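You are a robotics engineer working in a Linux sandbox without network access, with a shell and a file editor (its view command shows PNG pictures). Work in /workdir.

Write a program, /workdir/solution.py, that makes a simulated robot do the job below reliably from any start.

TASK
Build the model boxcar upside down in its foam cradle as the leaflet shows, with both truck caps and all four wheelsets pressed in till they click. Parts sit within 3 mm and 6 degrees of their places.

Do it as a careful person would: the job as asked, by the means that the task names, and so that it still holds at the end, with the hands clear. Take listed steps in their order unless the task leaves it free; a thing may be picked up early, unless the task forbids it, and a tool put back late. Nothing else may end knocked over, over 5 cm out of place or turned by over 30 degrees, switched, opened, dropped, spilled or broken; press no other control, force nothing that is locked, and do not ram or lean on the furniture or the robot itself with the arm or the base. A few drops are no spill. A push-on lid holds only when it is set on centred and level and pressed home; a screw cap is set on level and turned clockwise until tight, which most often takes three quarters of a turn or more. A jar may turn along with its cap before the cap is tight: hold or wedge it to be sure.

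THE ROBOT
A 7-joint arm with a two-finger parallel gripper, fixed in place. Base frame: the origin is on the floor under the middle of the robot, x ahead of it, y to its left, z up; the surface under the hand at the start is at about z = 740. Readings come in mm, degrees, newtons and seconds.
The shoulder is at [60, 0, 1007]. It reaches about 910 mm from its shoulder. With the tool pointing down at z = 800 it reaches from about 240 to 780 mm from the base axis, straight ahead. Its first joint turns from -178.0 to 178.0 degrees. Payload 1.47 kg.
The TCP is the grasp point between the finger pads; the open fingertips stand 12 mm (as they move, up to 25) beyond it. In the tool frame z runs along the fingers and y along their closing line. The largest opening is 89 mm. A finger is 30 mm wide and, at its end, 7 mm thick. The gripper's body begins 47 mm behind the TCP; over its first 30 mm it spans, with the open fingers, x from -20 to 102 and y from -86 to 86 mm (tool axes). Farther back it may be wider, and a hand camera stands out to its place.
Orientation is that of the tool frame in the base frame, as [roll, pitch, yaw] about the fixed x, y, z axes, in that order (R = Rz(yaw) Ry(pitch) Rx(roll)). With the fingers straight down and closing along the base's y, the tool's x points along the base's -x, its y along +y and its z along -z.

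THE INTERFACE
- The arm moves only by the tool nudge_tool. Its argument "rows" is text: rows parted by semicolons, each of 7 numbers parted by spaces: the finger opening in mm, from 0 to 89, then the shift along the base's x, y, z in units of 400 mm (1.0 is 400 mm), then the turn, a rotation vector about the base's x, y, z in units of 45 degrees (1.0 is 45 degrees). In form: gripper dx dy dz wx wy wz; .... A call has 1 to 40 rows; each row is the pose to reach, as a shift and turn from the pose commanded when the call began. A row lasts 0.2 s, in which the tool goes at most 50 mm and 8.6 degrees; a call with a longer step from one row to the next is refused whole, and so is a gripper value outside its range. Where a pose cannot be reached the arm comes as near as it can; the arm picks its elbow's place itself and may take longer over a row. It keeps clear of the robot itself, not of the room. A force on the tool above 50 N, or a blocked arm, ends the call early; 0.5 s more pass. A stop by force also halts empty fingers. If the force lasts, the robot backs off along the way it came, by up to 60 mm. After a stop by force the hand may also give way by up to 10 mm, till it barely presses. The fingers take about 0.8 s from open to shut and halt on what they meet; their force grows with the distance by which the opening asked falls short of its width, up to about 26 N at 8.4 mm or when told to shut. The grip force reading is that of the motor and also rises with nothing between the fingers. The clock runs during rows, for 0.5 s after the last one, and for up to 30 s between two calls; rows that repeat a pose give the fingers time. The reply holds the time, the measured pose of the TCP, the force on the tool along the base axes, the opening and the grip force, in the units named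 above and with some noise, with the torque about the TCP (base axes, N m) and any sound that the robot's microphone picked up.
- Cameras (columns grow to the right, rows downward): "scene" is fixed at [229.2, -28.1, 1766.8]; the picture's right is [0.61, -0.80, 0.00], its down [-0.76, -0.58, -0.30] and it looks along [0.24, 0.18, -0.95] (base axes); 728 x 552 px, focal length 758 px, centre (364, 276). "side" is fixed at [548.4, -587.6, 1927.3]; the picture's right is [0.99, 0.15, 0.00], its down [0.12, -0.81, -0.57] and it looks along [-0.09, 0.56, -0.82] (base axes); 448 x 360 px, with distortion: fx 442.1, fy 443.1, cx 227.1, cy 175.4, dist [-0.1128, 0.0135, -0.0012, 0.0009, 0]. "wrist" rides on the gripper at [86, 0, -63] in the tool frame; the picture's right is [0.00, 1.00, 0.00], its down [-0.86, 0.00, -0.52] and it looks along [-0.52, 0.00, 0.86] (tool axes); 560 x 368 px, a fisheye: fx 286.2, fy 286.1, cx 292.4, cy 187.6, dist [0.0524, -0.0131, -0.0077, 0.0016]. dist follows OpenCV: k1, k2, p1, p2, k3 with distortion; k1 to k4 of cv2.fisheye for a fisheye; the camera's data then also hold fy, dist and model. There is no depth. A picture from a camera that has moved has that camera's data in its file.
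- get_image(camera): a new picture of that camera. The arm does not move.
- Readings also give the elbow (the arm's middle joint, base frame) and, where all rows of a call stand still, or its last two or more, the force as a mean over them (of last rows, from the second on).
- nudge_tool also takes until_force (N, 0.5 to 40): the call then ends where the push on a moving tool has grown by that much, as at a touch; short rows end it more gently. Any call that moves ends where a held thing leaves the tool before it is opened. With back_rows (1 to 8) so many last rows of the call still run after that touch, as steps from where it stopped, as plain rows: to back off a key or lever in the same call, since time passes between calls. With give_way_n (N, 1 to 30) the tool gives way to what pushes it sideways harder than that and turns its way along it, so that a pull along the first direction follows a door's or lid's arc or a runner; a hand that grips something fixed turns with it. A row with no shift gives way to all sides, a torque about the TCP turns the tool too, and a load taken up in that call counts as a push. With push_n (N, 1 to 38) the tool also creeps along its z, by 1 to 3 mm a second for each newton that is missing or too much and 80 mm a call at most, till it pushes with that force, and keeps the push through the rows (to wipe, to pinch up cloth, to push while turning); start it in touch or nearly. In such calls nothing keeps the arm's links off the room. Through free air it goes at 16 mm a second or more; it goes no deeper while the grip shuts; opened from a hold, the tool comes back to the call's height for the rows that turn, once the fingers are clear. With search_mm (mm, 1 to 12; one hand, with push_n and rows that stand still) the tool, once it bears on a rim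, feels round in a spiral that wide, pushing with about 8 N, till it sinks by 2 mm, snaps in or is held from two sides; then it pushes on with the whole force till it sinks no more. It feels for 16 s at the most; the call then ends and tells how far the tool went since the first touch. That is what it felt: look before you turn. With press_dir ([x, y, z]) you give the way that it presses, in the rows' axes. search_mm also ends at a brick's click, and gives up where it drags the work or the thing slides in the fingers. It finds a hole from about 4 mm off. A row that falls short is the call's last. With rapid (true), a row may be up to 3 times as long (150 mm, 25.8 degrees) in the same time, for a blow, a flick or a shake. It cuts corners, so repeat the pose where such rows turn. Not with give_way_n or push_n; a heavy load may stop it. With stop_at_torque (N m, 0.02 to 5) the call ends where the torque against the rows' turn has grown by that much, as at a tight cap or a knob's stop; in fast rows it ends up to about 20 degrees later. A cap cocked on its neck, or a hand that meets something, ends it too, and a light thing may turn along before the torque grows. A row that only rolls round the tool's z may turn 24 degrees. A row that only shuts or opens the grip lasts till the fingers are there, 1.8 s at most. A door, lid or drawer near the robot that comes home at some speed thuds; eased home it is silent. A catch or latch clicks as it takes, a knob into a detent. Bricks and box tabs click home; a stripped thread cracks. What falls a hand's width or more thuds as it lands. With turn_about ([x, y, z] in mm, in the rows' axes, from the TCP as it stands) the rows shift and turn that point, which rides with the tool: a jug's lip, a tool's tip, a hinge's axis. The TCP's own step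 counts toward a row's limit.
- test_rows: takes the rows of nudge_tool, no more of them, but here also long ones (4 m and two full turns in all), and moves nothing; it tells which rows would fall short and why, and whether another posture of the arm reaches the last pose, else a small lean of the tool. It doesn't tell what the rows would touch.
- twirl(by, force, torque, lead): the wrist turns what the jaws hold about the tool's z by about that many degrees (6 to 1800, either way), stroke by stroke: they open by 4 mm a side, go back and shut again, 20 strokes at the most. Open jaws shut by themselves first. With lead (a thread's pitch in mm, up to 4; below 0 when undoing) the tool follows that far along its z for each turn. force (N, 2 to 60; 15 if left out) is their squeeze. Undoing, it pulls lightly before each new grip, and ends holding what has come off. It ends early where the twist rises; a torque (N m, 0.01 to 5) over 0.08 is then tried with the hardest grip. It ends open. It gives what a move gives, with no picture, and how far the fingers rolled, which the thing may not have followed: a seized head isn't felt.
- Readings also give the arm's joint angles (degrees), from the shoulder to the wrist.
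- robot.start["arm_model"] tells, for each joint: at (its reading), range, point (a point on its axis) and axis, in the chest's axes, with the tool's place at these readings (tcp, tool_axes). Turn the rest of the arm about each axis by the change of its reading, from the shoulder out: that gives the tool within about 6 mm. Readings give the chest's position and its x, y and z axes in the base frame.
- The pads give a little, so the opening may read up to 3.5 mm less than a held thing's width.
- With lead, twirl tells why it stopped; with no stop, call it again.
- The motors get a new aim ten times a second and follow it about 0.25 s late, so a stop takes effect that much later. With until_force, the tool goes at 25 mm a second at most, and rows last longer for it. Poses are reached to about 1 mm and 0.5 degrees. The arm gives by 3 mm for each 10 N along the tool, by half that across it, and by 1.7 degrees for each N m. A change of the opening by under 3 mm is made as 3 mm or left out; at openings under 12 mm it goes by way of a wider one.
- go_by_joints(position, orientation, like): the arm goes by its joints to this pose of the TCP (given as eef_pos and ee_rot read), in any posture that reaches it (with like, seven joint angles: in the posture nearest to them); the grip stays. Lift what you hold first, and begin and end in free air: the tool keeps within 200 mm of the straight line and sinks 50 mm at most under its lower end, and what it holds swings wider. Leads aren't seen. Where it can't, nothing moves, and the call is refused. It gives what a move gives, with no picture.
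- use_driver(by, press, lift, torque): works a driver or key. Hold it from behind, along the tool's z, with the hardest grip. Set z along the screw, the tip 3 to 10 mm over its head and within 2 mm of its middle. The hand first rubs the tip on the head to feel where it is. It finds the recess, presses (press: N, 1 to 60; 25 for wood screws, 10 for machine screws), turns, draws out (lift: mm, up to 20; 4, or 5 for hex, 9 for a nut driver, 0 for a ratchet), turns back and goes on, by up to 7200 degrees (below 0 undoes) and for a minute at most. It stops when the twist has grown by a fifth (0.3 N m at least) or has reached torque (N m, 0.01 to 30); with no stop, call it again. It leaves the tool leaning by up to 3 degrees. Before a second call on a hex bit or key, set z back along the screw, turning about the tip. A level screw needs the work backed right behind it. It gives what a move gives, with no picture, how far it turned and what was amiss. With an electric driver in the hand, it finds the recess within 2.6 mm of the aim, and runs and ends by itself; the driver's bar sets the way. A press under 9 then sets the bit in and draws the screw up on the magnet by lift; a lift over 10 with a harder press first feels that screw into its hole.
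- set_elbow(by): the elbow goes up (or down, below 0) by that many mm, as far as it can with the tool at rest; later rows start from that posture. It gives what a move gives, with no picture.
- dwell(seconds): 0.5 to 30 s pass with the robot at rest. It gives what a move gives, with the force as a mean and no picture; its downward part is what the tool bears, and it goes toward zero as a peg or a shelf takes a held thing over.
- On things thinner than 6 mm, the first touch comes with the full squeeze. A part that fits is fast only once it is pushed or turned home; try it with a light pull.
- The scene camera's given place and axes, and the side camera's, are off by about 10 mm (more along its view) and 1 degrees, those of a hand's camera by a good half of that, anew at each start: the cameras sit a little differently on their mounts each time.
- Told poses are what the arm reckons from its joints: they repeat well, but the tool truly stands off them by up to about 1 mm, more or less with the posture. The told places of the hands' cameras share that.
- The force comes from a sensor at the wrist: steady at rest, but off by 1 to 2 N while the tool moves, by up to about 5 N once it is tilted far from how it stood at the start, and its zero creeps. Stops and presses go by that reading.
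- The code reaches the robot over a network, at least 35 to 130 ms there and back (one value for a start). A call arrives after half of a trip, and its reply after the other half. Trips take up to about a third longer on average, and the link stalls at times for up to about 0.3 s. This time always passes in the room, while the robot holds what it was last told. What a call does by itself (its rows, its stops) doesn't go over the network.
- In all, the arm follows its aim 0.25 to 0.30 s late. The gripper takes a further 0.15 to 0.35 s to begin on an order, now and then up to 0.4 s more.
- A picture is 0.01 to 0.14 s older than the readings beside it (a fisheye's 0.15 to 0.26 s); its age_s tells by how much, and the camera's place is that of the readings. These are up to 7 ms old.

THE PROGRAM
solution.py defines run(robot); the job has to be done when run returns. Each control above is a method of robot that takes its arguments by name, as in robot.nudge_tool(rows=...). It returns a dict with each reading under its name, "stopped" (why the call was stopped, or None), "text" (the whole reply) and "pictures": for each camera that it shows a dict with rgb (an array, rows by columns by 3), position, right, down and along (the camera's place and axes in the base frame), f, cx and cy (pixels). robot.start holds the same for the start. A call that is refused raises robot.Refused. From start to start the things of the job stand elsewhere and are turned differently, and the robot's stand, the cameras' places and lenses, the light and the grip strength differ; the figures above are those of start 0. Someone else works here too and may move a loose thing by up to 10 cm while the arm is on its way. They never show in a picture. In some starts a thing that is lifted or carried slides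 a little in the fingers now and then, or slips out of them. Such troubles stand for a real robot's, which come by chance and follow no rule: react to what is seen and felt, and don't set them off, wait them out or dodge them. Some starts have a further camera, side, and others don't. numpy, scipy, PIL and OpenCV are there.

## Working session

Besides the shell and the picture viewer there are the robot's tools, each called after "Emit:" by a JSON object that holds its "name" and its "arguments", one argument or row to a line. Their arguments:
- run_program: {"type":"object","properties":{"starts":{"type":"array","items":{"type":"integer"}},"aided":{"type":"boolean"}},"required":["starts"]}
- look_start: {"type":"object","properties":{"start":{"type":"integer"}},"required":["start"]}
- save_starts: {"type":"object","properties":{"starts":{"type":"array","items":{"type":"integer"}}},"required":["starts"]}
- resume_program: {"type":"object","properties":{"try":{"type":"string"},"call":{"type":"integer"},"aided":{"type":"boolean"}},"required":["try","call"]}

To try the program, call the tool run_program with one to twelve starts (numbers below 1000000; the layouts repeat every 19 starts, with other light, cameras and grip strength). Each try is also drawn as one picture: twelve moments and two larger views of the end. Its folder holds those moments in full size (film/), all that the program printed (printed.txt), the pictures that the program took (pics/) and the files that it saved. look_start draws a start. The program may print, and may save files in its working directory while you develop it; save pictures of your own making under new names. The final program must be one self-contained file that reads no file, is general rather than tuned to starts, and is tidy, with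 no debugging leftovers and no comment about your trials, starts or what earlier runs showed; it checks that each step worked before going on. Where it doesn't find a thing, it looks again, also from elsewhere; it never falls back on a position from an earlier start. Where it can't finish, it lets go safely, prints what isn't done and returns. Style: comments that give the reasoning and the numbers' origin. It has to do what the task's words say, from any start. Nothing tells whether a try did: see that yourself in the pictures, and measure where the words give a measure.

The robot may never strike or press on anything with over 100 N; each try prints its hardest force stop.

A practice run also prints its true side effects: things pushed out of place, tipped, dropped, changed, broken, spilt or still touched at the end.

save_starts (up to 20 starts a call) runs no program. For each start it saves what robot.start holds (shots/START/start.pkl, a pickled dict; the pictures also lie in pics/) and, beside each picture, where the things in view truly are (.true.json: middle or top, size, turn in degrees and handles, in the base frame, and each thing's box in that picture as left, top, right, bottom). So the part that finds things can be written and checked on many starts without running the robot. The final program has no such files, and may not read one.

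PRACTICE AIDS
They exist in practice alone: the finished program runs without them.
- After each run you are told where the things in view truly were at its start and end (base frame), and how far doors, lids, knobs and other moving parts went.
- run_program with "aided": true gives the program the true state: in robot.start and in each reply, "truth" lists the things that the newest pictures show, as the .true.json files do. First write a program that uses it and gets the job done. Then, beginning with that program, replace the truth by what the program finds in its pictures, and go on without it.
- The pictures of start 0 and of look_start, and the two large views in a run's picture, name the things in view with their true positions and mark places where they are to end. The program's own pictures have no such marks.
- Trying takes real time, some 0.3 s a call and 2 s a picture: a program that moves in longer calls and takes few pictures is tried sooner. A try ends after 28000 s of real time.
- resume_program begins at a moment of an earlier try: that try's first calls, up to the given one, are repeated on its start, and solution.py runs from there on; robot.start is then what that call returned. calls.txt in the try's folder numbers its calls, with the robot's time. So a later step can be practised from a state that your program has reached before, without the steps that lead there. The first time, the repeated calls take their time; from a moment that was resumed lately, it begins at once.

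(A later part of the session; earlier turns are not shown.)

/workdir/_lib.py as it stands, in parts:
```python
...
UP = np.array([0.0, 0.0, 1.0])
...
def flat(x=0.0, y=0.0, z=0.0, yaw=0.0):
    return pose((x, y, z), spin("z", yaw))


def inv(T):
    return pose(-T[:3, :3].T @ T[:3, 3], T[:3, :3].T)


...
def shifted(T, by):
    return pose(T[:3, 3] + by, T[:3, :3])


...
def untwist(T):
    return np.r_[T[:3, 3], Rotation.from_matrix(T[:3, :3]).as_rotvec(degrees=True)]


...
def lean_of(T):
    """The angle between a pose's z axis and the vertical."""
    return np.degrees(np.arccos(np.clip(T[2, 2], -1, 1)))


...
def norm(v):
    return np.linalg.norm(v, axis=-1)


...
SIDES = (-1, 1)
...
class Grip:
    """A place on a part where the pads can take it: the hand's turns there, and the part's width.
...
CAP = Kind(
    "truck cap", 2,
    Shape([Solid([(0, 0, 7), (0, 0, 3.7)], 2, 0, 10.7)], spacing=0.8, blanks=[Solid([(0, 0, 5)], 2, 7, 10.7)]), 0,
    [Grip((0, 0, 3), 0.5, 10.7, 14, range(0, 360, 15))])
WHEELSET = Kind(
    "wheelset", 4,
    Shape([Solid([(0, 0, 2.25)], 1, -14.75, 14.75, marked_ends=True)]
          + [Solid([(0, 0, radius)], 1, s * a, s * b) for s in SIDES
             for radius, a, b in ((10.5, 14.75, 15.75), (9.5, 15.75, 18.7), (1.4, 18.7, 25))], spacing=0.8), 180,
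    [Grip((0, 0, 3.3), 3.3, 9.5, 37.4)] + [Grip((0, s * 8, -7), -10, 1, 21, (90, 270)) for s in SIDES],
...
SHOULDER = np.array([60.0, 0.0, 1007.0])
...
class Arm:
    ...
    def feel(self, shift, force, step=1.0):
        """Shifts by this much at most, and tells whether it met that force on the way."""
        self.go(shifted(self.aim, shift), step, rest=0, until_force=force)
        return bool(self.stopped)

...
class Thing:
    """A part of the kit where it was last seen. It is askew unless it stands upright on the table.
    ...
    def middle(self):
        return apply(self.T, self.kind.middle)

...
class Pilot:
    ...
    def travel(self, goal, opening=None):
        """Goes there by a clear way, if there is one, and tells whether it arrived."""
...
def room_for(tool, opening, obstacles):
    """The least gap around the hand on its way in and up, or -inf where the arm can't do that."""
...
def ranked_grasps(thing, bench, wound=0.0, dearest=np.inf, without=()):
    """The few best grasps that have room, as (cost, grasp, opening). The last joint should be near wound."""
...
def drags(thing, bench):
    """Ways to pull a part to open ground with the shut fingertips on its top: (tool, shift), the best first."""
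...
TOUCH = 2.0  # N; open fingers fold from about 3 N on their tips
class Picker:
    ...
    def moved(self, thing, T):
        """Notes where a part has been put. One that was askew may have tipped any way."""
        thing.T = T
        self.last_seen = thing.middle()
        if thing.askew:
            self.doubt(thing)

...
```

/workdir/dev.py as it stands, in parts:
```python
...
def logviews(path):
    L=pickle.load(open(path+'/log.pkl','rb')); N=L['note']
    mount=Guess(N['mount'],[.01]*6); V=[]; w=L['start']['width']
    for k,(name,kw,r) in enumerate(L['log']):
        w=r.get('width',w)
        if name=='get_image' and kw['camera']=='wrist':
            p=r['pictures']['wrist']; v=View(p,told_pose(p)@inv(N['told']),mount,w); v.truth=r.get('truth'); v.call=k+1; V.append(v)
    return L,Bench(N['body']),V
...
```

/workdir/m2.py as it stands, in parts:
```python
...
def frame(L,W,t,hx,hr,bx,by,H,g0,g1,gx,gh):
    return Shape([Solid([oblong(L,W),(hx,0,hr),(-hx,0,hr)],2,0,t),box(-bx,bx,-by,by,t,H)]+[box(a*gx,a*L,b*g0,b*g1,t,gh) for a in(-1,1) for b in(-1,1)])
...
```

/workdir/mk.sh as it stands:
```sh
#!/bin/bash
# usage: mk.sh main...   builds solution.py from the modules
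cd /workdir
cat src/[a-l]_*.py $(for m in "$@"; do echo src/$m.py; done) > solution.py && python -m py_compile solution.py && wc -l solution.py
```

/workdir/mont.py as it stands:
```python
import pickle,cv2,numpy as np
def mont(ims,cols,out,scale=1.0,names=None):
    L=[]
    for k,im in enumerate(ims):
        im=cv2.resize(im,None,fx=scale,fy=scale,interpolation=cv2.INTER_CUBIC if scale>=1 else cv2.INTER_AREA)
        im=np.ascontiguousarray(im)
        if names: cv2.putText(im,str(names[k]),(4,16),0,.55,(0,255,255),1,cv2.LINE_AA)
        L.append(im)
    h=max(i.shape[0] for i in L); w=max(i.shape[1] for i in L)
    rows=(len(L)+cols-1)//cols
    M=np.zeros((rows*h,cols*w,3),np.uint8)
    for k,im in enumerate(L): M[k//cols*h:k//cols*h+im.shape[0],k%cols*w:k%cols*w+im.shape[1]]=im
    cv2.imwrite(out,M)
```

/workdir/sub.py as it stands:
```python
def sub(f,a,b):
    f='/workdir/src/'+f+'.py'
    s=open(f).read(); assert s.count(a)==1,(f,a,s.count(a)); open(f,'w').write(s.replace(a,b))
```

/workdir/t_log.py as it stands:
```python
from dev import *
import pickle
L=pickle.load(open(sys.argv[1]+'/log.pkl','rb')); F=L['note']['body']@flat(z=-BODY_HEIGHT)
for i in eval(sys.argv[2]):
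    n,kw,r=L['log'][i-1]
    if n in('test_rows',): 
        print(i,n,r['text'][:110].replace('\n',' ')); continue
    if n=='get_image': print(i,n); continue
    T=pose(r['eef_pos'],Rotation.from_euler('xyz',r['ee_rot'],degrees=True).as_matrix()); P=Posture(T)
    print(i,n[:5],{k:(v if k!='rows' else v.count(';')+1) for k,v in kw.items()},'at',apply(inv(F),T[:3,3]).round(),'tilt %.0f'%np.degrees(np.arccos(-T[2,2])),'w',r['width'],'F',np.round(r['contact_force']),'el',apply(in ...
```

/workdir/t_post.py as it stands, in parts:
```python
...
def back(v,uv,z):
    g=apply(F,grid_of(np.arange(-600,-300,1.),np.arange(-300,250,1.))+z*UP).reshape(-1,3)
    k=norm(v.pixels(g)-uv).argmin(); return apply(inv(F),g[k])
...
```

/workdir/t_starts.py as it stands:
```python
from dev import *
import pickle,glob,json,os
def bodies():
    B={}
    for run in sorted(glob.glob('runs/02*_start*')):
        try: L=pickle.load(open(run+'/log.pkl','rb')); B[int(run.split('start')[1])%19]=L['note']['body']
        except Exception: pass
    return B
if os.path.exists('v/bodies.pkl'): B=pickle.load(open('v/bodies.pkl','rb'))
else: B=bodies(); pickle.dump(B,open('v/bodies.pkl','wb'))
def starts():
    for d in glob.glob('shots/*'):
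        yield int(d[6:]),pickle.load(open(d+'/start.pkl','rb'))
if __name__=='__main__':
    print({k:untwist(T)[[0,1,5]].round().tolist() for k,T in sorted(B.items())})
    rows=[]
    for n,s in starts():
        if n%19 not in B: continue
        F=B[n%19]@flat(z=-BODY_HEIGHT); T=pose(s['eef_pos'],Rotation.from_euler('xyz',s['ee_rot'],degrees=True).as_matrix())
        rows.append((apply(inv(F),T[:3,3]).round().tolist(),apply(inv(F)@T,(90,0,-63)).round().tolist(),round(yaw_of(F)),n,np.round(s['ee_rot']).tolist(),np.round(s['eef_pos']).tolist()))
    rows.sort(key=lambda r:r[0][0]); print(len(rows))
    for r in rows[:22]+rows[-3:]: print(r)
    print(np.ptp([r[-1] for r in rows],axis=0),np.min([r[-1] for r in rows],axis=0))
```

```bash
cd /workdir; cat src/c_parts.py; cat runs/038_start334/dev.txt | cut -c1-200 | sed -n '1,400p' | grep -n -v "measure\|off \[" | tail -60
```

```text
# ---------------------------------------------------------------- the kit
# All sizes are in mm and were measured by fitting these shapes to close-up pictures. A part's
# frame has z up as the part is to be fitted, with the origin on its underside (a wheelset: its axle).

POST, PIN = 80.0, 30.0      # the tall posts and the short pins, from the body's middle
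POST_HEIGHT = 19.0
BODY_HEIGHT = 64.0          # the body's upper face over the table
PLATE, RING, BOLSTER = 3.7, 3.3, 5.0  # thicknesses of what is stacked on a post
SLOT, AXLE = 18.0, 11.0     # a seated axle, in its truck's frame
SIDES = (-1, 1)
RANDOM = np.random.default_rng(0)


def mirrored(half):
    return half + [(-a, b) for a, b in half[::-1]]


BODY = Shape([box(-114, 114, -28, 28, -36, 0)]
             + [Solid([(s * POST, 0, 3.5)], 2, 0, POST_HEIGHT - 0.4) for s in SIDES]
             + [Solid([(s * PIN, 0, 2.5)], 2, 0, 5) for s in SIDES],
             spacing=1.5, blanks=[box(-122, 122, -36, 36, -BODY_HEIGHT, -35.99)])

SIDE_FRAME = mirrored([(12.2, 0), (25, 5), (24.5, 16), (21.2, 16), (20.1, 14.4), (20.1, 9.7),
                       (16.1, 9.7), (16.1, 14.4), (15, 16)])

KNUCKLE = [(34.4, -6), (41.5, -6), (41.5, -3.7), (39.2, -3.7), (39.2, 2.1), (43.3, 2.1), (43.3, -1.9),
           (46, -1.9), (46, 6), (34.4, 6)]


class Grip:
    """A place on a part where the pads can take it: the hand's turns there, and the part's width.

    The fingertips go down to the point's z, or to the floor at the lowest; the faces reach up to top.
    An exact grip allows of no tilt and no shift.
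    """

    def __init__(self, point, floor, top, width, turns=(0, 180), exact=False):
        self.point, self.floor, self.top, self.width = np.array(point, float), floor, top, width
        self.turns, self.exact = turns, exact


class Kind:
    """A kind of part: how many there are, its shape, its period of symmetry about z, its grips.

    It is fitted with the first of these grips. The rolls are the turns about y that leave it as it was.
    """

    def __init__(self, name, count, shape, period, grips, rolls=(0,)):
        self.name, self.count, self.shape, self.period, self.grips = name, count, shape, period, grips
        self.low, self.high = shape.corners.min(0), shape.corners.max(0)
        self.middle = (self.low + self.high) / 2
        self.rolls = np.array([pose(self.middle, spin("y", roll)) @ pose(-self.middle) for roll in rolls])

    def bulk(self):
        return np.prod((self.high - self.low)[:2])

    def righted(self, T):
        """Of the poses that look the same as this one, the most upright."""
        return min(T @ self.rolls, key=lean_of)

    def skin(self):
        return np.vstack([solid.walls(1.5) for solid in self.shape.solids])

    def hull(self):
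        """The centre of mass, and the normals of the convex hull's faces over their distances from it."""
        points = RANDOM.uniform(self.low, self.high, (20000, 3))
        centre = points[np.any([solid.contains(points) for solid in self.shape.solids], axis=0)].mean(0)
        faces = ConvexHull(self.shape.corners - centre).equations
        return centre, faces[:, :3] / -faces[:, 3:]

    def rest(self, down):
        """Which of its directions ends up down, if it is let go with this one down.

        It tips onto the face that lies under its centre of mass, again and again.
        """
        faces = self.hull[1]
        for _ in range(6):
            down = faces[(down @ faces.T).argmax(-1)]
        return unit(down)


WEIGHT = Kind(
    "steel weight", 1,
    Shape([Solid([oblong(43, 11), (PIN, 0, 3), (-PIN, 0, 3)], 2, 0, 9)]), 180,
    [Grip((x, 0, 2), 0.5, 9, 22) for x in (0, -25, 25)], rolls=(0, 180))
UNDERFRAME = Kind(
    "underframe", 1,
    Shape([Solid([oblong(113.7, 23), (POST, 0, 4), (-POST, 0, 4)], 2, 0, PLATE), box(-48.2, 48.2, -15, 15, PLATE, 13)]
          + [box(a * 104.7, a * 113.7, b * 4.6, b * 7.5, PLATE, 7) for a in SIDES for b in SIDES], spacing=1.5), 180,
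    [Grip((x, 0, 6), 4.3, 13, 30) for x in (0, -28, 28)])
COUPLER = Kind(
    "coupler", 2,
    Shape([Solid([(0, 0, 8.5), (0, 0, 3.9)], 2, 0, RING), box(7, 34.4, -4, 4, 0, RING),
           Solid([KNUCKLE], 2, 0, 10)], spacing=0.8), 360,
    # The knuckle is three times as tall as the ring. The pads end just short of the underframe's ribs.
    [Grip((50.5, 0, 0.8), 0.5, 10, 12, (180,), exact=True), Grip((38, 0, 1), 0.5, 10, 12),
     Grip((0, 0, 0.5), 0.5, RING, 17), Grip((18.75, 0, 0.5), 0.5, RING, 54.5, (90, 270))])
TRUCK = Kind(
    "truck frame", 2,
    Shape([Solid([oblong(7, 20), (0, 0, 4)], 2, 0, BOLSTER)]
          + [Solid([SIDE_FRAME], 1, s * 20, s * 24) for s in SIDES], spacing=0.8), 180,
    [Grip((0, 0, 5), 0.5, 16, 48), Grip((0, 0, 0.8), 0.5, BOLSTER, 14, (90, 270))]
    + [Grip((0, s * 22, 7), 6, 16, 4) for s in SIDES])
CAP = Kind(
    "truck cap", 2,
    Shape([Solid([(0, 0, 7), (0, 0, 3.7)], 2, 0, 10.7)], spacing=0.8, blanks=[Solid([(0, 0, 5)], 2, 7, 10.7)]), 0,
    [Grip((0, 0, 3), 0.5, 10.7, 14, range(0, 360, 15))])
WHEELSET = Kind(
    "wheelset", 4,
    Shape([Solid([(0, 0, 2.25)], 1, -14.75, 14.75, marked_ends=True)]
          + [Solid([(0, 0, radius)], 1, s * a, s * b) for s in SIDES
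             for radius, a, b in ((10.5, 14.75, 15.75), (9.5, 15.75, 18.7), (1.4, 18.7, 25))], spacing=0.8), 180,
    [Grip((0, 0, 3.3), 3.3, 9.5, 37.4)] + [Grip((0, s * 8, -7), -10, 1, 21, (90, 270)) for s in SIDES],
    rolls=range(0, 360, 2))
HOLDER = Kind("wheelset holder", 1, Shape([box(-88, 88, -26, 26, 0, 7)], spacing=2), 180, [])
KINDS = (UNDERFRAME, TRUCK, WEIGHT, COUPLER, WHEELSET, CAP, HOLDER)


def tip_length(opening):
    """How far the fingertips stand beyond the TCP: they swing on 55 mm links (checked by touch)."""
    return np.sqrt(55.0**2 - (opening / 2 - 9.0) ** 2) - 29.8


# A finger's outline from its tip up: (from, to, thickness behind the pad's face).
FINGER = ((0, 18, 7), (18, 38, 14), (38, 54, 22), (52, 80, 42))


@functools.lru_cache(None)
def finger_screen(opening):
    """What the fingers hide from the hand's camera, a millimetre too large all round."""
    tip, y = tip_length(opening), opening / 2
    return Shape([], blanks=[box(-16.5, 16.5, s * (y - 0.5), s * (y + thick + 1), tip - top, tip - foot + 1)
                             for s in SIDES for foot, top, thick in FINGER])


123:393 approach wheelset w37.4 turn 0 tilt 50 slide 0 skew 15 moved [-0.82 -0.29 -0.    0.06  0.    0.18] agree 0.78 True
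124:396 down False -0.06
125:397 shut 4.0 37.4
126:410 examine wheelset [381.  46.  11.] -> [378.  66.  11.] flat 0 [0.12, 0.1] 0.69
127:414 search wheelset [333.78   0.82] [0.75]
128:418 approach wheelset w37.4 turn 0 tilt 50 slide 0 skew 15 moved [ 0.18 -1.99 -0.    0.13 -0.    0.01] agree 0.77 True
129:421 down False 0.58
130:422 shut 4.0 37.4
131:435 examine wheelset [378.  65.  11.] -> [377.  83.  11.] flat 0 [0.16, 0.17] 0.67
132:445 examine wheelset [377.  83.  11.] -> [377.  82.  11.] flat 0 [0.17, 0.13] 0.69
133:449 search wheelset [332.24  18.25] [0.76]
134:454 approach wheelset w37.4 turn 0 tilt 50 slide 0 skew 15 moved [ 0.26 -0.68  0.   -0.7   0.    0.26] agree 0.74 True
135:460 drag wheelset [-75.   0.   0.] None [-75.64   0.03  -5.36]
136:466 approach wheelset w37.4 turn 0 tilt 24 slide 0 skew 0 moved [-0.17 -0.11 -0.   -0.03 -0.   -0.94] agree 0.0 False
137:469 approach wheelset w37.4 turn 0 tilt 43 slide -9 skew 15 moved [-0.35 -0.42  0.03 -0.44  0.    0.  ] agree 0.77 True
138:472 down True 3.58
139:484 examine wheelset [377.  83.  11.] -> [377.  83.  11.] flat 0 [0.13, 0.11] 0.7
140:494 examine wheelset [377.  83.  11.] -> [377.  83.  11.] flat 0 [0.18, 0.13] 0.73
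141:497 search wheelset [331.64  35.93] [0.76]
142:501 approach wheelset w37.4 turn 0 tilt 43 slide -9 skew 15 moved [-0.19 -0.66 -0.   -0.42  0.01 -0.26] agree 0.79 True
143:507 drag wheelset [-75.   0.   0.] None [-75.01   0.35  -6.03]
144:513 approach wheelset w37.4 turn 0 tilt 24 slide 0 skew 0 moved [-0.23  0.18  0.01 -0.09  0.    0.31] agree 0.0 False
145:523 examine wheelset [324.  30.  11.] -> [312. 143.  69.] askew 54 [-0.39, -0.33] 0.11
146:528 approach wheelset w37.4 turn 0 tilt 24 slide 0 skew 0 moved [ 0.35 -0.26 -0.    0.09  0.03  0.31] agree 0.75 True
147:535 drag wheelset [-75.   0.   0.] None [-75.06   0.02  -5.34]
148:541 approach wheelset w37.4 turn 0 tilt 24 slide 0 skew 0 moved [ 0.21 -0.04 -0.   -0.05  0.   -0.36] agree 0.0 False
149:551 examine wheelset [325.  30.  11.] -> [315. 158.  58.] askew 51 [-0.35, -0.23] 0.11
150:555 approach wheelset w37.4 turn 0 tilt 43 slide -9 skew 15 moved [-0.18 -1.02 -0.02 -0.69 -0.06  0.1 ] agree 0.78 True
151:558 down True 2.79
152:571 examine wheelset [378.  82.  11.] -> [378.  83.  10.] flat 0 [0.15, 0.12] 0.71
153:580 examine wheelset [378.  83.  10.] -> [378.  83.  10.] flat 0 [0.16, 0.17] 0.75
154:584 approach wheelset w37.4 turn 0 tilt 43 slide -9 skew 15 moved [-0.24 -0.07  0.12 -0.2  -0.01  0.43] agree 0.74 True
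155:591 drag wheelset [-75.   0.   0.] None [-74.68  -0.11  -5.26]
156:597 approach wheelset w37.4 turn 0 tilt 24 slide 0 skew 0 moved [0.08 0.09 0.   0.01 0.   1.15] agree 0.0 False
157:601 approach wheelset w37.4 turn 0 tilt 24 slide 0 skew 0 moved [-0.47 -0.18 -0.    0.32 -0.   -0.06] agree 0.78 True
158:607 drag wheelset [-75.   0.   0.] None [-75.17  -0.3   -5.29]
159:613 approach wheelset w37.4 turn 0 tilt 24 slide 0 skew 0 moved [-0.28 -0.13 -0.   -0.03  0.    0.3 ] agree 0.0 False
160:623 examine wheelset [324.  30.  11.] -> [323. 146.  66.] askew 54 [-0.38, -0.31] 0.12
161:628 approach wheelset w37.4 turn 0 tilt 24 slide 0 skew 0 moved [ 0.36 -0.6  -0.01  0.74 -0.01 -0.1 ] agree 0.74 True
162:634 drag wheelset [-75.   0.   0.] None [-74.99  -0.27  -4.9 ]
163:640 approach wheelset w37.4 turn 0 tilt 24 slide 0 skew 0 moved [-0.03 -0.15 -0.    0.07 -0.    0.05] agree 0.0 False
164:650 examine wheelset [325.  30.  11.] -> [315. 167.  50.] askew 51 [-0.22, -0.2] 0.06
165:655 approach wheelset w37.4 turn 0 tilt 24 slide 0 skew 0 moved [ 0.26 -0.04 -0.    0.39  0.04  0.23] agree 0.75 True
166:661 drag wheelset [-75.   0.   0.] None [-74.13  -0.65  -4.43]
167:667 approach wheelset w37.4 turn 0 tilt 24 slide 0 skew 0 moved [ 0.06 -0.26  0.01  0.07  0.    1.  ] agree 0.0 False
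168:676 examine wheelset [326.  30.  11.] -> [306. 173.  48.] askew 53 [-0.07, -0.19] 0.1
169:681 approach wheelset w37.4 turn 0 tilt 24 slide 0 skew 0 moved [ 0.35 -0.16 -0.    0.15  0.05  0.24] agree 0.73 True
170:687 drag wheelset [-75.   0.   0.] None [-75.32   0.22  -5.19]
171:693 approach wheelset w37.4 turn 0 tilt 24 slide 0 skew 0 moved [-0.39  0.01  0.02 -0.04 -0.   -1.04] agree 0.0 False
172:702 examine wheelset [325.  30.  11.] -> [334. 114.  79.] askew 34 [-0.38, -0.44] 0.22
173:707 approach wheelset w37.4 turn 0 tilt 24 slide 0 skew 0 moved [ 0.14 -0.39 -0.01  0.21 -0.03  0.19] agree 0.74 True
174:714 drag wheelset [-75.   0.   0.] None [-75.34  -0.22  -6.19]
175:720 approach wheelset w37.4 turn 0 tilt 24 slide 0 skew 0 moved [-0.21  0.34  0.    0.   -0.    0.87] agree 0.0 False
176:729 examine wheelset [325.  30.  11.] -> [316. 172.  47.] askew 58 [-0.13, -0.19] 0.12
177:734 approach wheelset w37.4 turn 0 tilt 24 slide 0 skew 0 moved [ 0.51 -0.49 -0.01  0.21  0.    0.07] agree 0.75 True
178:741 drag wheelset [-75.   0.   0.] None [-74.96  -0.25  -4.98]
179:747 approach wheelset w37.4 turn 0 tilt 24 slide 0 skew 0 moved [-0.17 -0.2   0.   -0.    0.   -0.52] agree 0.0 False
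180:757 examine wheelset [325.  30.  11.] -> [329. 123.  71.] askew 35 [-0.39, -0.44] 0.19
181:762 approach wheelset w37.4 turn 0 tilt 24 slide 0 skew 0 moved [ 0.25 -0.37 -0.01  0.34  0.    0.16] agree 0.75 True
182:769 drag wheelset [-75.   0.   0.] None [-75.25  -0.1   -4.86]
```

```bash
cd /workdir; cat src/e_room.py; python t_log.py 038_start334 "range(454,462)" | cut -c1-260; cat t_pics.py; cat t_326.py
```

```text
# ---------------------------------------------------------------- clearance
# A block is a box in space, as four rows: its middle and its three half edges.

def block(x0, x1, y0, y1, z0, z1):
    low, high = np.array([x0, y0, z0], float), np.array([x1, y1, z1], float)
    return np.vstack([(low + high) / 2, np.diag(abs(high - low) / 2)])


def placed(T, blocks):
    moved = np.reshape(blocks, (-1, 4, 3)) @ T[:3, :3].T
    moved[:, 0] += T[:3, 3]
    return moved


def bounds(solid):
    return block(*np.c_[solid.corners.min(0), solid.corners.max(0)].ravel())


@functools.lru_cache(None)
def blocks_of(shape):
    return np.array([bounds(solid) for solid in shape.solids])


def parting(a, b, axes):
    """The widest gap between blocks a and b along any of these axes; below 0 where they overlap."""
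    def along(rows):
        return abs(axes @ np.swapaxes(rows, -1, -2)).sum(-1)

    gaps = along(a[..., :1, :] - b[..., :1, :]) - along(a[..., 1:, :]) - along(b[..., 1:, :])
    return np.where(norm(axes) > 0.5, gaps, -np.inf).max(-1)


def clearance(moving, standing, enough=25.0):
    """The least gap between two sets of blocks, by the separating axis test."""
    near = parting(moving[:, None], standing[None], unit(standing[None, :, 1:])) < enough
    if not near.any():
        return enough
    a, b = (blocks[k] for blocks, k in zip((moving, standing), np.nonzero(near)))
    A, B = unit(a[:, 1:]), unit(b[:, 1:])
    across = np.cross(A[:, :, None], B[:, None]).reshape(-1, 9, 3)
    across = unit(across) * (norm(across) > 1e-3)[..., None]
    return min(enough, parting(a, b, np.concatenate([A, B, across], axis=1)).min())


@functools.lru_cache(256)
def finger_blocks(opening):
    tip, y = tip_length(opening), opening / 2
    return np.array([block(-15, 15, s * y, s * (y + thick), tip - top, tip - foot)
                     for s in SIDES for foot, top, thick in FINGER])


SHOULDER = np.array([60.0, 0.0, 1007.0])


class Posture:
    """How the arm stands, with its elbow up, for a pose of the tool. The sizes are the arm model's."""

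    UPPER_ARM, FOREARM = 297.7, 351.2  # from axis to axis
    # The palm and the housing, the camera and the box opposite it, the last joint and its plug, and
    # the wrist's bend; measured from afar, with 4 mm to spare.
    HAND = np.array([block(-24, 24, -58, 58, -77, -45), block(-44, 44, -61, 61, -150, -77),
                     block(0, 105, -24, 24, -100, -45), block(-64, 0, -22, 22, -120, -72),
                     block(-52, 52, -52, 52, -300, -150), block(-16, 16, -64, 0, -180, -145)])
    WRIST = block(-50, 70, -55, 55, -50, 55)
    LINK = block(-48, 48, -108, 55, -330, 48)  # the forearm bows out to the right

    def __init__(self, tool):
        self.tool, along = tool, tool[:3, 2]
        # The wrist bends about an axis 247 mm up the tool and 76 mm off it, towards the forearm.
        centre = foot = tool[:3, 3] - 247 * along
        for _ in range(4):
            ray = centre - SHOULDER
            span, outward = norm(ray), unit(ray * [1, 1, 0])
            cosine = (self.FOREARM**2 + span**2 - self.UPPER_ARM**2) / (2 * self.FOREARM * span)
            # The forearm's axis runs 12.75 degrees steeper than the line from the elbow to the wrist.
            slope = np.arccos(min(cosine, 1)) + np.radians(12.75) - np.arcsin(ray[2] / span)
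            forearm = outward * np.cos(slope) - UP * np.sin(slope)
            offset = unit(forearm - along * (forearm @ along))
            centre = foot - 76 * offset
        self.centre, self.outward, self.forearm, self.offset = centre, outward, forearm, offset
        self.left = cross(offset, along)
        self.wind = np.degrees(np.arctan2(-offset @ tool[:3, 1], offset @ tool[:3, 0]))  # the last joint
        # The arm spans 649 mm when straight. A wrist that is nearly straight or rolled over may flip,
        # which would swing the forearm about.
        self.sound = (150 < span < 636 and forearm @ along < np.cos(np.radians(15))
                      and self.left @ cross(UP, outward) > 0)

    def blocks(self, opening):
        wrist = pose(self.centre, np.c_[self.offset, self.left, -self.tool[:3, 2]])
        link = pose(self.centre, np.c_[cross(self.left, self.forearm), self.left, self.forearm])
        return np.vstack([placed(self.tool, np.vstack([finger_blocks(opening), self.HAND])),
                          placed(wrist, self.WRIST), placed(link, self.LINK)])


# The cradle is fixed to the bench, so the furniture is known once the body has been found. The
# bench's frame lies on the table under the body's middle, with x along the body to the right and
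# y towards the wall. Each block has 2 to 5 mm to spare.
TABLE_LOW, TABLE_HIGH = np.array([-395.0, -214.0]), np.array([490.0, 207.0])
CRADLE = np.array([block(-126, 126, -40, 40, 0, 29), block(-115, 115, -29, 29, 0, BODY_HEIGHT)]
                  + [block(s * POST - 4, s * POST + 4, -4, 4, 0, BODY_HEIGHT + POST_HEIGHT) for s in SIDES])
SURROUNDINGS = np.array([
    block(-900, 1200, 202, 400, -700, 1200),  # the wall
    # The shelving on the left is open between its posts, up to the rail of a shelf.
    block(-900, -410, -215, -160, -700, 1200), block(-900, -410, 150, 400, -700, 1200),
    block(-900, -410, -215, 400, 285, 1200), block(-900, -510, -215, 400, -700, 1200)])
FURNITURE = np.array([
    block(431, 460, -41, 1, 0, 88), block(431, 460, 29, 72, 0, 117),  # the next kit's bridge piers, on the right
    block(441, 470, -111, -69, 0, 64), block(481, 500, -166, -144, 0, 87),  # its abutment and signal
    block(490, 700, -214, -70, 0, 70), block(497, 1200, -70, 207, 0, 330)])  # its girder and track; its leaflet
SHELF_POST = (-425.0, -185.0)  # the shelving's front post
TABLE_TOP = block(-410, 1200, -214, 207, -60, -3)  # sunk by 3 mm, as fingertips may come right down

# The leaflet leans back by 18 degrees. Its frame lies on the middle of its foot, with z up the sheet.
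LEAFLET_LEAN = pose(turn=spin("x", -18))
LEAFLET_WIDTH, LEAFLET_HEIGHT = 420.0, 305.0


def leaflet_blocks(foot, spare=4.0):
    """The sheet, and its prop behind it as four steps."""
    x = LEAFLET_WIDTH / 2 + spare
    prop = [block(-x, x, 23 * k + 25, 140, 0, 72 * k + 72) for k in range(4)]
    return np.vstack([placed(foot @ LEAFLET_LEAN, block(-x, x, -3, 30, 0, LEAFLET_HEIGHT + 4)), placed(foot, prop)])


from dev import *
from drops import sheet
L,b,V=logviews(sys.argv[1]); calls=eval(sys.argv[2]); ims=[]
for v in V:
    if v.call in calls:
        im=bgr(v,.7); cv2.putText(im,str(v.call),(3,22),0,.8,(0,0,255),2); ims.append(cv2.resize(im,None,fx=float(sys.argv[4]) if sys.argv[4:] else .75,fy=float(sys.argv[4]) if sys.argv[4:] else .75,interpolation=cv2.INTER_AREA))
cv2.imwrite('v/a.png',sheet(ims,int(sys.argv[3])))
from dev import *
import _lib,time
_lib.dbg=lambda *a:None
L,b,V=logviews('runs/037_start326'); N=L['note']; b.leaflet=N['leaflet']
K={k.name:k for k in KINDS}
c,th=N['states'][-1]
b.things=[Thing(K[n],T,s,f) for n,T,s,f in th]
F=inv(b.frame)
print('leaflet',untwist(F@b.leaflet))
for t in b.things: print(t.kind.name,apply(F,t.middle()),round(yaw_of(F@t.T)))
w=b.loose(WEIGHT)[0]; obs=b.blocks(without=[w])
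print('gap to leaflet',clearance(w.blocks(),b.leaflet_blocks(),99))
R=sorted(((room_for(g.tool(w.T),g.span+6,obs),str(g),g.grip.point[0],round(g.cost)) for g in grasps_of(WEIGHT)),reverse=True)
for r in R[:8]: print(r)
t=time.time(); print(len(list(itertools.islice(drags(w,b),6))),time.time()-t)
v=[v for v in V if v.call==44][0]; im=cv2.resize(bgr(v),None,fx=2,fy=2); wire(im,v,b.leaflet_blocks(),scale=2); wire(im,v,w.blocks(),(0,0,255),2); cv2.imwrite('v/a.png',im)
thing=w; kind=WEIGHT; obstacles=obs
tops = [middle + t * max(halves[:2], key=norm) + halves[2] for middle, *halves in blocks_of(kind.shape)
            for t in (0, -0.7, 0.7) if (middle + halves[2])[2] > kind.high[2] - 0.1]
ok=[]
for (tilt, slide), top, heading in itertools.product(((0, 0), (12, 14), (-12, -14),(0, 12), (0, -12),(24, 14), (34, 14), (48, 14),(-24,-14)), tops, range(0, 360, 20)):
    tool = pose(apply(thing.T, top), downward(heading) @ spin("y", tilt)) @ flat(slide, 0, -tip_length(0))
    r=room_for(tool,0,obs)
    if r>-2: ok.append((round(r,1),tilt,slide,top[0].round(),round(wrap(heading-yaw_of(b.frame))),[round(room_for(shifted(tool,b.frame[:3,:3]@s),0,obs),1) for s in ((-30,0,0),(-20,-20,0),(0,-30,0),(-25,-45,0))]))
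for o in sorted(ok,reverse=True)[:20]: print(o)
for g in grasps_of(WEIGHT):
    if g.dev[3:]==(0,0) or g.dev[3:]==(9,0):
      if g.grip.point[0]==-25:
        T=g.tool(w.T); P=Posture(T); print(g,P.sound,round(P.wind),[round(clearance(x[None],obs)) for x in P.blocks(28)])Traceback (most recent call last):
  File "/workdir/t_log.py", line 3, in <module>
    L=pickle.load(open(sys.argv[1]+'/log.pkl','rb')); F=L['note']['body']@flat(z=-BODY_HEIGHT)
                  ~~~~^^^^^^^^^^^^^^^^^^^^^^^^^^^^^
FileNotFoundError: [Errno 2] No such file or directory: '038_start334/log.pkl'
```

```bash
cd /workdir; python t_log.py runs/038_start334 "range(454,462)" | cut -c1-260; python t_pics.py runs/038_start334 "[393,418,454,466,469,501]" 3 0.9
```

```text
454 get_image
455 test_rows every row is in reach
456 nudge {'rows': 3} at [353.  11.  75.] tilt 33 w 0.0 F [-0. -0. -0.] el [  12. -386.  365.] J [-13, 61, 18, 64, 1, 27, -46]  
457 nudge {'rows': 16} at [367.  62.  60.] tilt 48 w 0.0 F [ 0. -0. -0.] el [ -64. -293.  297.] J [20, 76, -33, 53, 9, 14, 35]  
458 nudge {'rows': 18, 'until_force': 2.0} at [367.  62.  44.] tilt 48 w 0.0 F [ 0. -0. -0.] el [ -62. -294.  285.] J [19, 78, -33, 52, 9, 13, 35] stopped in row 18: the force on the tool changed by as much as was asked; the commanded po 
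459 nudge {'rows': 2} at [367.  62.  44.] tilt 48 w 0.0 F [-0. -0.  1.] el [ -62. -294.  285.] J [19, 78, -34, 52, 9, 13, 36]  
460 nudge {'rows': 15, 'until_force': 15} at [314.   9.  43.] tilt 48 w 0.0 F [ 0. -0. -0.] el [-114. -284.  360.] J [30, 63, -34, 85, 9, -3, 34]  
461 nudge {'rows': 5} at [314.   9.  72.] tilt 48 w 0.0 F [ 0. -0. -1.] el [-118. -291.  379.] J [30, 59, -35, 87, 9, -1, 33]  
```

View /workdir/v/a.png

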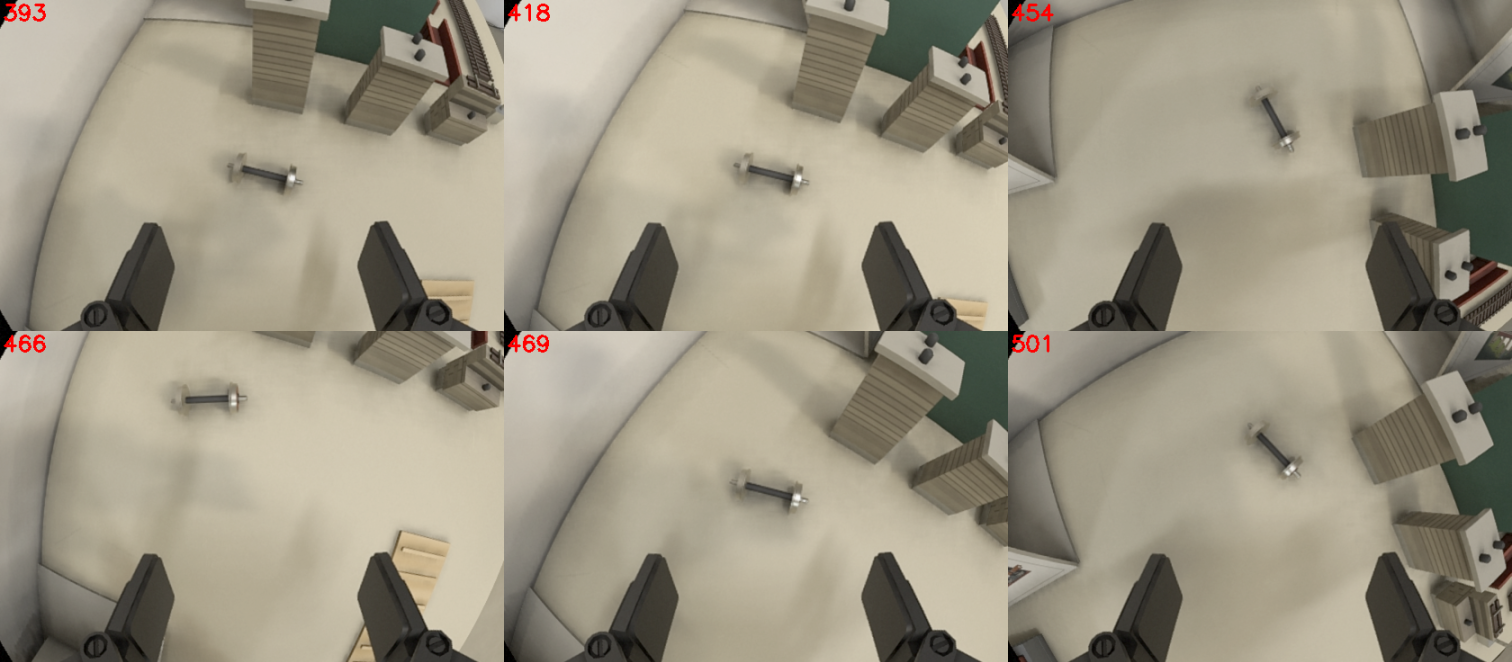

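```bash
cd /workdir; grep -h "press truck cap\|sunk truck cap" runs/038_start33[3-9]/dev.txt runs/038_start34*/dev.txt | cut -c1-110 | awk '{ $3="";$4="";$5="";$6="";$8=""; print}' | paste - - ; cat t_moved.py
```

```text
204 sunk     left  0.48	216 press     left  1.7 9.5 ['snap'] 0.7
240 sunk     right  0.8	251 press     right  1.7 8.0 ['snap'] 1.5
222 sunk     left  1.09	234 press     left  2.0 9.5 ['snap'] 0.5
252 sunk     right  0.79	264 press     right  1.8 9.5 ['snap'] 0.5
311 sunk     left  1.0	322 press     left  2.1 8.0 ['snap'] 0.7
341 sunk     right  0.93	353 press     right  2.1 9.5 ['snap'] 0.5
234 sunk     left  1.12	245 press     left  2.0 8.0 ['snap'] 0.7
281 sunk     right  0.89	293 press     right  1.9 9.5 ['snap'] 0.8
347 sunk     left  0.49	359 press     left  1.9 9.5 ['snap'] 0.3
380 sunk     right  1.28	393 press     right  1.9 11.0 ['snap'] 0.6
249 sunk     left  1.54	260 press     left  2.1 8.0 ['snap'] 0.6
287 sunk     right  4.65	297 sunk     right  0.37
308 press     right  1.7 8.0 ['snap'] 0.6	260 sunk     left  0.66
271 press     left  2.0 8.0 ['snap'] 1.8	293 sunk     right  0.67
305 press     right  1.9 9.5 ['snap'] 0.5	240 sunk     left  1.41
251 press     left  2.0 8.0 ['snap'] 0.7	269 sunk     right  1.0
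280 press     right  2.2 8.0 ['snap'] 0.7	256 sunk     left  0.97
268 press     left  1.8 9.5 ['snap'] 0.3	287 sunk     right  0.51
298 press     right  1.8 8.0 ['snap'] 0.5	286 sunk     left  1.04
297 press     left  2.0 8.0 ['snap'] 0.8	330 sunk     right  1.72
343 press     right  1.9 11.0 ['snap'] 0.5	
from t_starts import *
from cases import truth_of
rng=np.random.default_rng(int(sys.argv[1])); order=[WEIGHT,UNDERFRAME,COUPLER,TRUCK,CAP,WHEELSET]
LF={}
for run in sorted(glob.glob('runs/0[23][124]_start*')):
    try: N=pickle.load(open(run+'/log.pkl','rb'))['note']; LF[int(run.split('start')[1])%19]=N['leaflet']
    except Exception: pass
TR={s:truth_of(s) for s in LF}; stats={}
for k in range(int(sys.argv[2])):
    s=rng.choice(list(LF)); b=Bench(B[s]); b.leaflet=LF[s]
    things=[]
    for t in TR[s]:
        if not any(t.overlaps(o) for o in things): things.append(Thing(t.kind,t.T))
    t=things[rng.integers(len(things))]
    b.things=[o for o in things if order.index(o.kind)>=order.index(t.kind)]
    for _ in range(50):
        a=rng.uniform(0,6.28); r=rng.uniform(40,100); T=shifted(t.T,(r*np.cos(a),r*np.sin(a),0))@pose(t.kind.middle)@flat(yaw=rng.uniform(-90,90))@pose(-t.kind.middle)
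        u=Thing(t.kind,T)
        if clearance(u.blocks(),b.blocks(without=[t])[1:])>-1 and b.over_table(apply(T,t.kind.shape.corners),2).all(): break
    else: continue
    t.T=T; G=ranked_grasps(t,b); what='fits' if G and G[0][1].fits else 'regrasp' if G else 'drag' if next(drags(t,b),None) else 'none'
    stats[what]=stats.get(what,0)+1
    if what=='none': print(s,t.kind.name,apply(inv(b.frame),t.middle())[:2].round(),round(wrap(yaw_of(T)-yaw_of(b.frame),180)),'reach',round(norm((t.middle()-SHOULDER)[:2])),flush=True)
print(stats)
```

```bash
cd /workdir; python t_log.py runs/038_start333 "range(249,254)" | cut -c1-330;  python t_log.py runs/038_start339 "range(269,274)" | cut -c1-330; python t_log.py runs/038_start339 "range(302,307)" | cut -c1-330; grep -h "press truck cap" runs/03[3-8]_start*/dev.txt | awk '{print $(NF-2), ($NF>1.1?"high":"ok")}' | sort | uniq -c
```

```text
249 nudge {'rows': 3} at [ 81.  -0. 125.] tilt 0 w 0.0 F [ 0.  0. -0.] el [ -68. -397.  420.] J [37, 49, -15, 63, 12, 70, 67]  
250 nudge {'rows': 18, 'until_force': 2.0} at [ 80.  -1. 113.] tilt 0 w 0.0 F [0. 0. 0.] el [ -68. -395.  419.] J [37, 50, -15, 64, 12, 68, 67] stopped in row 14: the force on the tool changed by as much as was asked; the commanded po snap
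251 nudge {'rows': 4, 'push_n': np.float64(8.0)} at [ 80.  -1. 113.] tilt 0 w 0.0 F [-4. -2.  9.] el [ -68. -395.  418.] J [37, 50, -15, 64, 12, 68, 67]  
252 nudge {'rows': 10} at [ 80.   0. 139.] tilt 0 w 0.0 F [ 0.  0. -0.] el [ -67. -399.  423.] J [37, 48, -15, 62, 12, 71, 68]  
253 test_rows every row is in reach
269 nudge {'rows': 3} at [-80.   1. 125.] tilt 0 w 0.0 F [-0.  0. -0.] el [-186. -372.  535.] J [33, 16, -4, 115, 1, 50, -106]  
270 nudge {'rows': 18, 'until_force': 2.0} at [-79.   1. 113.] tilt 0 w 0.0 F [-0. -0.  0.] el [-184. -367.  532.] J [33, 17, -3, 115, 1, 48, -106] stopped in row 14: the force on the tool changed by as much as was asked; the commanded po snap
271 nudge {'rows': 4, 'push_n': np.float64(8.0)} at [-79.   1. 113.] tilt 0 w 0.0 F [-4. -2.  9.] el [-184. -367.  532.] J [32, 17, -3, 115, 1, 48, -106]  
272 nudge {'rows': 10} at [-79.   0. 140.] tilt 0 w 0.0 F [-0. -0. -0.] el [-187. -378.  538.] J [32, 14, -3, 114, 1, 52, -106]  
273 test_rows every row is in reach
302 nudge {'rows': 3} at [ 80.   1. 125.] tilt 0 w 0.0 F [-0.  0. -0.] el [-150. -329.  503.] J [28, 28, -16, 98, 9, 56, 54]  
303 nudge {'rows': 18, 'until_force': 2.0} at [ 80.   1. 113.] tilt 0 w 0.0 F [-0.  0.  0.] el [-148. -325.  499.] J [28, 29, -16, 99, 9, 54, 54] stopped in row 14: the force on the tool changed by as much as was asked; the commanded po 
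304 nudge {'rows': 4, 'push_n': np.float64(8.0)} at [ 80.   1. 113.] tilt 0 w 0.0 F [-2. -0.  8.] el [-148. -325.  500.] J [28, 29, -16, 99, 9, 54, 53]  
305 nudge {'rows': 4, 'push_n': np.float64(9.5)} at [ 80.   1. 112.] tilt 0 w 0.0 F [-3. -0.  9.] el [-148. -325.  499.] J [28, 29, -16, 99, 9, 53, 53]  snap
306 nudge {'rows': 10} at [ 80.   0. 138.] tilt 0 w 0.0 F [-0. -0. -0.] el [-151. -333.  506.] J [28, 27, -16, 97, 8, 57, 54]  
     16 11.0 ok
      4 8.0 high
     27 8.0 ok
     45 9.5 ok
      1 None ok
```

```bash
cd /workdir; cp -r src v/src_ctx11; python - <<'E'
from sub import sub
sub('c_parts','''    [Grip((0, 0, 3.3), 3.3, 9.5, 37.4)] + [Grip((0, s * 8, -7), -10, 1, 21, (90, 270)) for s in SIDES],
''','''    [Grip((0, 0, 3.3), 3.3, 9.5, 37.4)] + [Grip((0, s * 8, -7), -10, 1, 21, (90, 270)) for s in SIDES]
    + [Grip((0, s * 16.7, 3.3), 3.3, 9.5, 4) for s in SIDES],
''')
sub('i_grasp','''            in_tips = flat(slide, 0, -grip.point[2]) @ tip_to_tcp
''','''            # With both tilt and skew, the near pin (25 mm out) comes to meet a finger, and the far wheel draws back.
            slant = abs(np.sin(np.radians(tilt)) * np.sin(np.radians(skew)))
            in_tips = flat(slide, 0, -grip.point[2] - 25 * slant) @ tip_to_tcp
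''')
sub('i_grasp','''            self.depth = grip.top - grip.point[2]
''','''            self.depth = grip.top - grip.point[2] - (25 + 17) * slant
''')
sub('i_grasp','''            for t in (0, -0.7, 0.7) if (middle + halves[2])[2] > kind.high[2] - 0.1]''',
'''            for t in ((0,) if kind is WHEELSET else (0, -0.7, 0.7)) if (middle + halves[2])[2] > kind.high[2] - 0.1]''')
sub('i_grasp','''        tools = [tool for tool in tools if room_for(tool, 0, obstacles) > 2][:40] if pulls else []
''','''        tools = [tool for tool in tools if not bench.balked(tool) and room_for(tool, 0, obstacles) > 2][:40] if pulls else []
''')
sub('i_grasp','''                        + 40 * sum(norm(untwist(inv(balk) @ tool)) < 25 for balk in bench.balks))''','''                        + 40 * bench.balked(tool))''')
sub('g_pilot','''    def over_table(self, points, margin=0.0):''','''    def balked(self, tool):
        """How often the tool has been near this pose (within 25 mm or degrees) to no avail."""
        return sum(norm(untwist(inv(balk) @ tool)) < 25 for balk in self.balks)

    def over_table(self, points, margin=0.0):''')
sub('g_pilot',"for the grasps that came to nothing","for the grasps and pulls that came to nothing")
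sub('k_build','''                self.moved(thing, shifted(thing.T, (arm.tool - tool)[:3, 3] * [1, 1, 0]))
''','''                self.moved(thing, shifted(thing.T, (arm.tool - tool)[:3, 3] * [1, 1, 0]))
                self.bench.balks.append(tool)  # if the part is still there, it will be held in another way
''')
sub('i_stray','''        if alike or lean_of(best.T) < 20 and upright.merit > best.merit - 0.03:''','''        if alike or upright.merit > best.merit - 0.03 * (lean_of(best.T) < 20):''')
sub('k_build','''        if not (self.pilot.travel(shifted(home, 14 * UP), 0) and arm.feel(-18 * UP, TOUCH)):
''','''        # The fingers meet a cap at half speed, lest the jolt latch it too high.
        if not (self.pilot.travel(shifted(home, 14 * UP), 0) and arm.feel(-18 * UP, TOUCH, 0.5 if seat.kind is CAP else 1)):
''')
E
./mk.sh y0 z_log; cat dev.py | head -30; cat > t_334.py <<'E'
from dev import *
import _lib,time
_lib.dbg=lambda *a:None
L,b,V=logviews('runs/038_start334'); N=L['note']; b.leaflet=N['leaflet']
for xy in ((381,46),(377,83),(400,120),(350,150)):
  for yaw in range(0,180,22):
    w=Thing(WHEELSET,b.frame@flat(*xy,10.5,yaw)); b.things=[w]
    G=ranked_grasps(w,b)
    print(xy,yaw,round(norm((w.middle()-SHOULDER)[:2])),[(str(g),round(c),round(g.depth,1)) for c,g,o in G[:1]], '' if G else len(list(itertools.islice(drags(w,b),6))))
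E
python t_334.py
```

```text
2521 solution.py
import pickle,sys,glob
ns={}
def load():
    src=''.join(open(f).read() for f in sorted(glob.glob('/workdir/src/[a-k]_*.py')))
    open('/workdir/_lib.py','w').write(src)
load()
from _lib import *
from mont import mont
def mount_of(start):
    T=pose(start['eef_pos'],Rotation.from_euler('xyz',start['ee_rot'],degrees=True).as_matrix())
    return inv(T)@told_pose(start['pictures']['wrist'])
def draw(sightings,scale=3,gamma=.7,crop=True,margin=15):
    v=sightings[0].view
    im=np.clip(255*(v.rgb/255)**gamma,0,255).astype('uint8')[:,:,::-1]
    im=cv2.resize(im,None,fx=scale,fy=scale,interpolation=cv2.INTER_CUBIC)
    U=[]
    for s in sightings:
        s.outline(); U.append(s.uv)
        for q,o in zip(s.uv,s.outer):
            cv2.circle(im,tuple((((q+.5)*scale-.5)*16).astype(int).tolist()),12,(0,255,0) if o else (255,255,0),-1,cv2.LINE_AA,4)
    U=np.vstack(U)
    if crop and len(U):
        a=np.maximum(U.min(0)-margin,0); b=U.max(0)+margin
        im=im[int(a[1]*scale):int(b[1]*scale),int(a[0]*scale):int(b[0]*scale)]
    return im
def shapefit(make,par,free,sightings,guesses,reaches=(4,3,2,1.5,1.5,1.2),sp=1.0):
    """joint fit of shape parameters and poses"""
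    par=dict(par); p0=dict(par)
    at={g:slice(6*k,6*k+6) for k,g in enumerate(guesses)}; n=6*len(guesses); m=len(free)
    for reach in reaches:
(381, 46) 0 843 [('w4 turn 0 tilt 43 slide 9 skew 15', 193, np.float64(4.4))] 
(381, 46) 22 843 [('w37.4 turn 0 tilt 43 slide 0 skew 0', 14, np.float64(6.2))] 
(381, 46) 44 843 [('w37.4 turn 0 tilt 34 slide 0 skew 0', 10, np.float64(6.2))] 
(381, 46) 66 843 [('w37.4 turn 0 tilt 50 slide 0 skew 0', 21, np.float64(6.2))] 
(381, 46) 88 843 [('w21 turn 270 tilt 50 slide 5 skew 15', 186, np.float64(5.5))] 
(381, 46) 110 843 [('w21 turn 270 tilt 43 slide 5 skew 0', 149, np.float64(5.4))] 
(381, 46) 132 843 [('w21 turn 270 tilt 34 slide 5 skew 0', 138, np.float64(6.0))] 
(381, 46) 154 843 [('w21 turn 270 tilt 43 slide 5 skew 0', 148, np.float64(5.4))] 
(381, 46) 176 843 [('w21 turn 270 tilt 50 slide 5 skew -15', 192, np.float64(5.5))] 
(377, 83) 0 867 [] 6
(377, 83) 22 867 [] 0
(377, 83) 44 867 [] 0
(377, 83) 66 867 [('w37.4 turn 0 tilt 50 slide 0 skew 0', 17, np.float64(6.2))] 
(377, 83) 88 867 [('w21 turn 270 tilt 50 slide 5 skew 30', 216, np.float64(5.5))] 
(377, 83) 110 867 [('w4 turn 0 tilt 43 slide 9 skew -45', 253, np.float64(4.4))] 
(377, 83) 132 867 [('w21 turn 270 tilt 50 slide 5 skew -15', 186, np.float64(5.5))] 
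(377, 83) 154 867 [] 6
(377, 83) 176 867 [] 6
(400, 120) 0 909 [] 0
(400, 120) 22 909 [] 0
(400, 120) 44 909 [] 0
(400, 120) 66 909 [] 0
(400, 120) 88 909 [] 0
(400, 120) 110 909 [] 0
(400, 120) 132 909 [] 0
(400, 120) 154 909 [] 0
(400, 120) 176 909 [] 0
(350, 150) 0 899 [] 0
(350, 150) 22 899 [] 0
(350, 150) 44 899 [] 0
(350, 150) 66 899 [] 0
(350, 150) 88 899 [] 0
(350, 150) 110 899 [] 0
(350, 150) 132 899 [] 0
(350, 150) 154 899 [] 0
(350, 150) 176 899 [] 0
```

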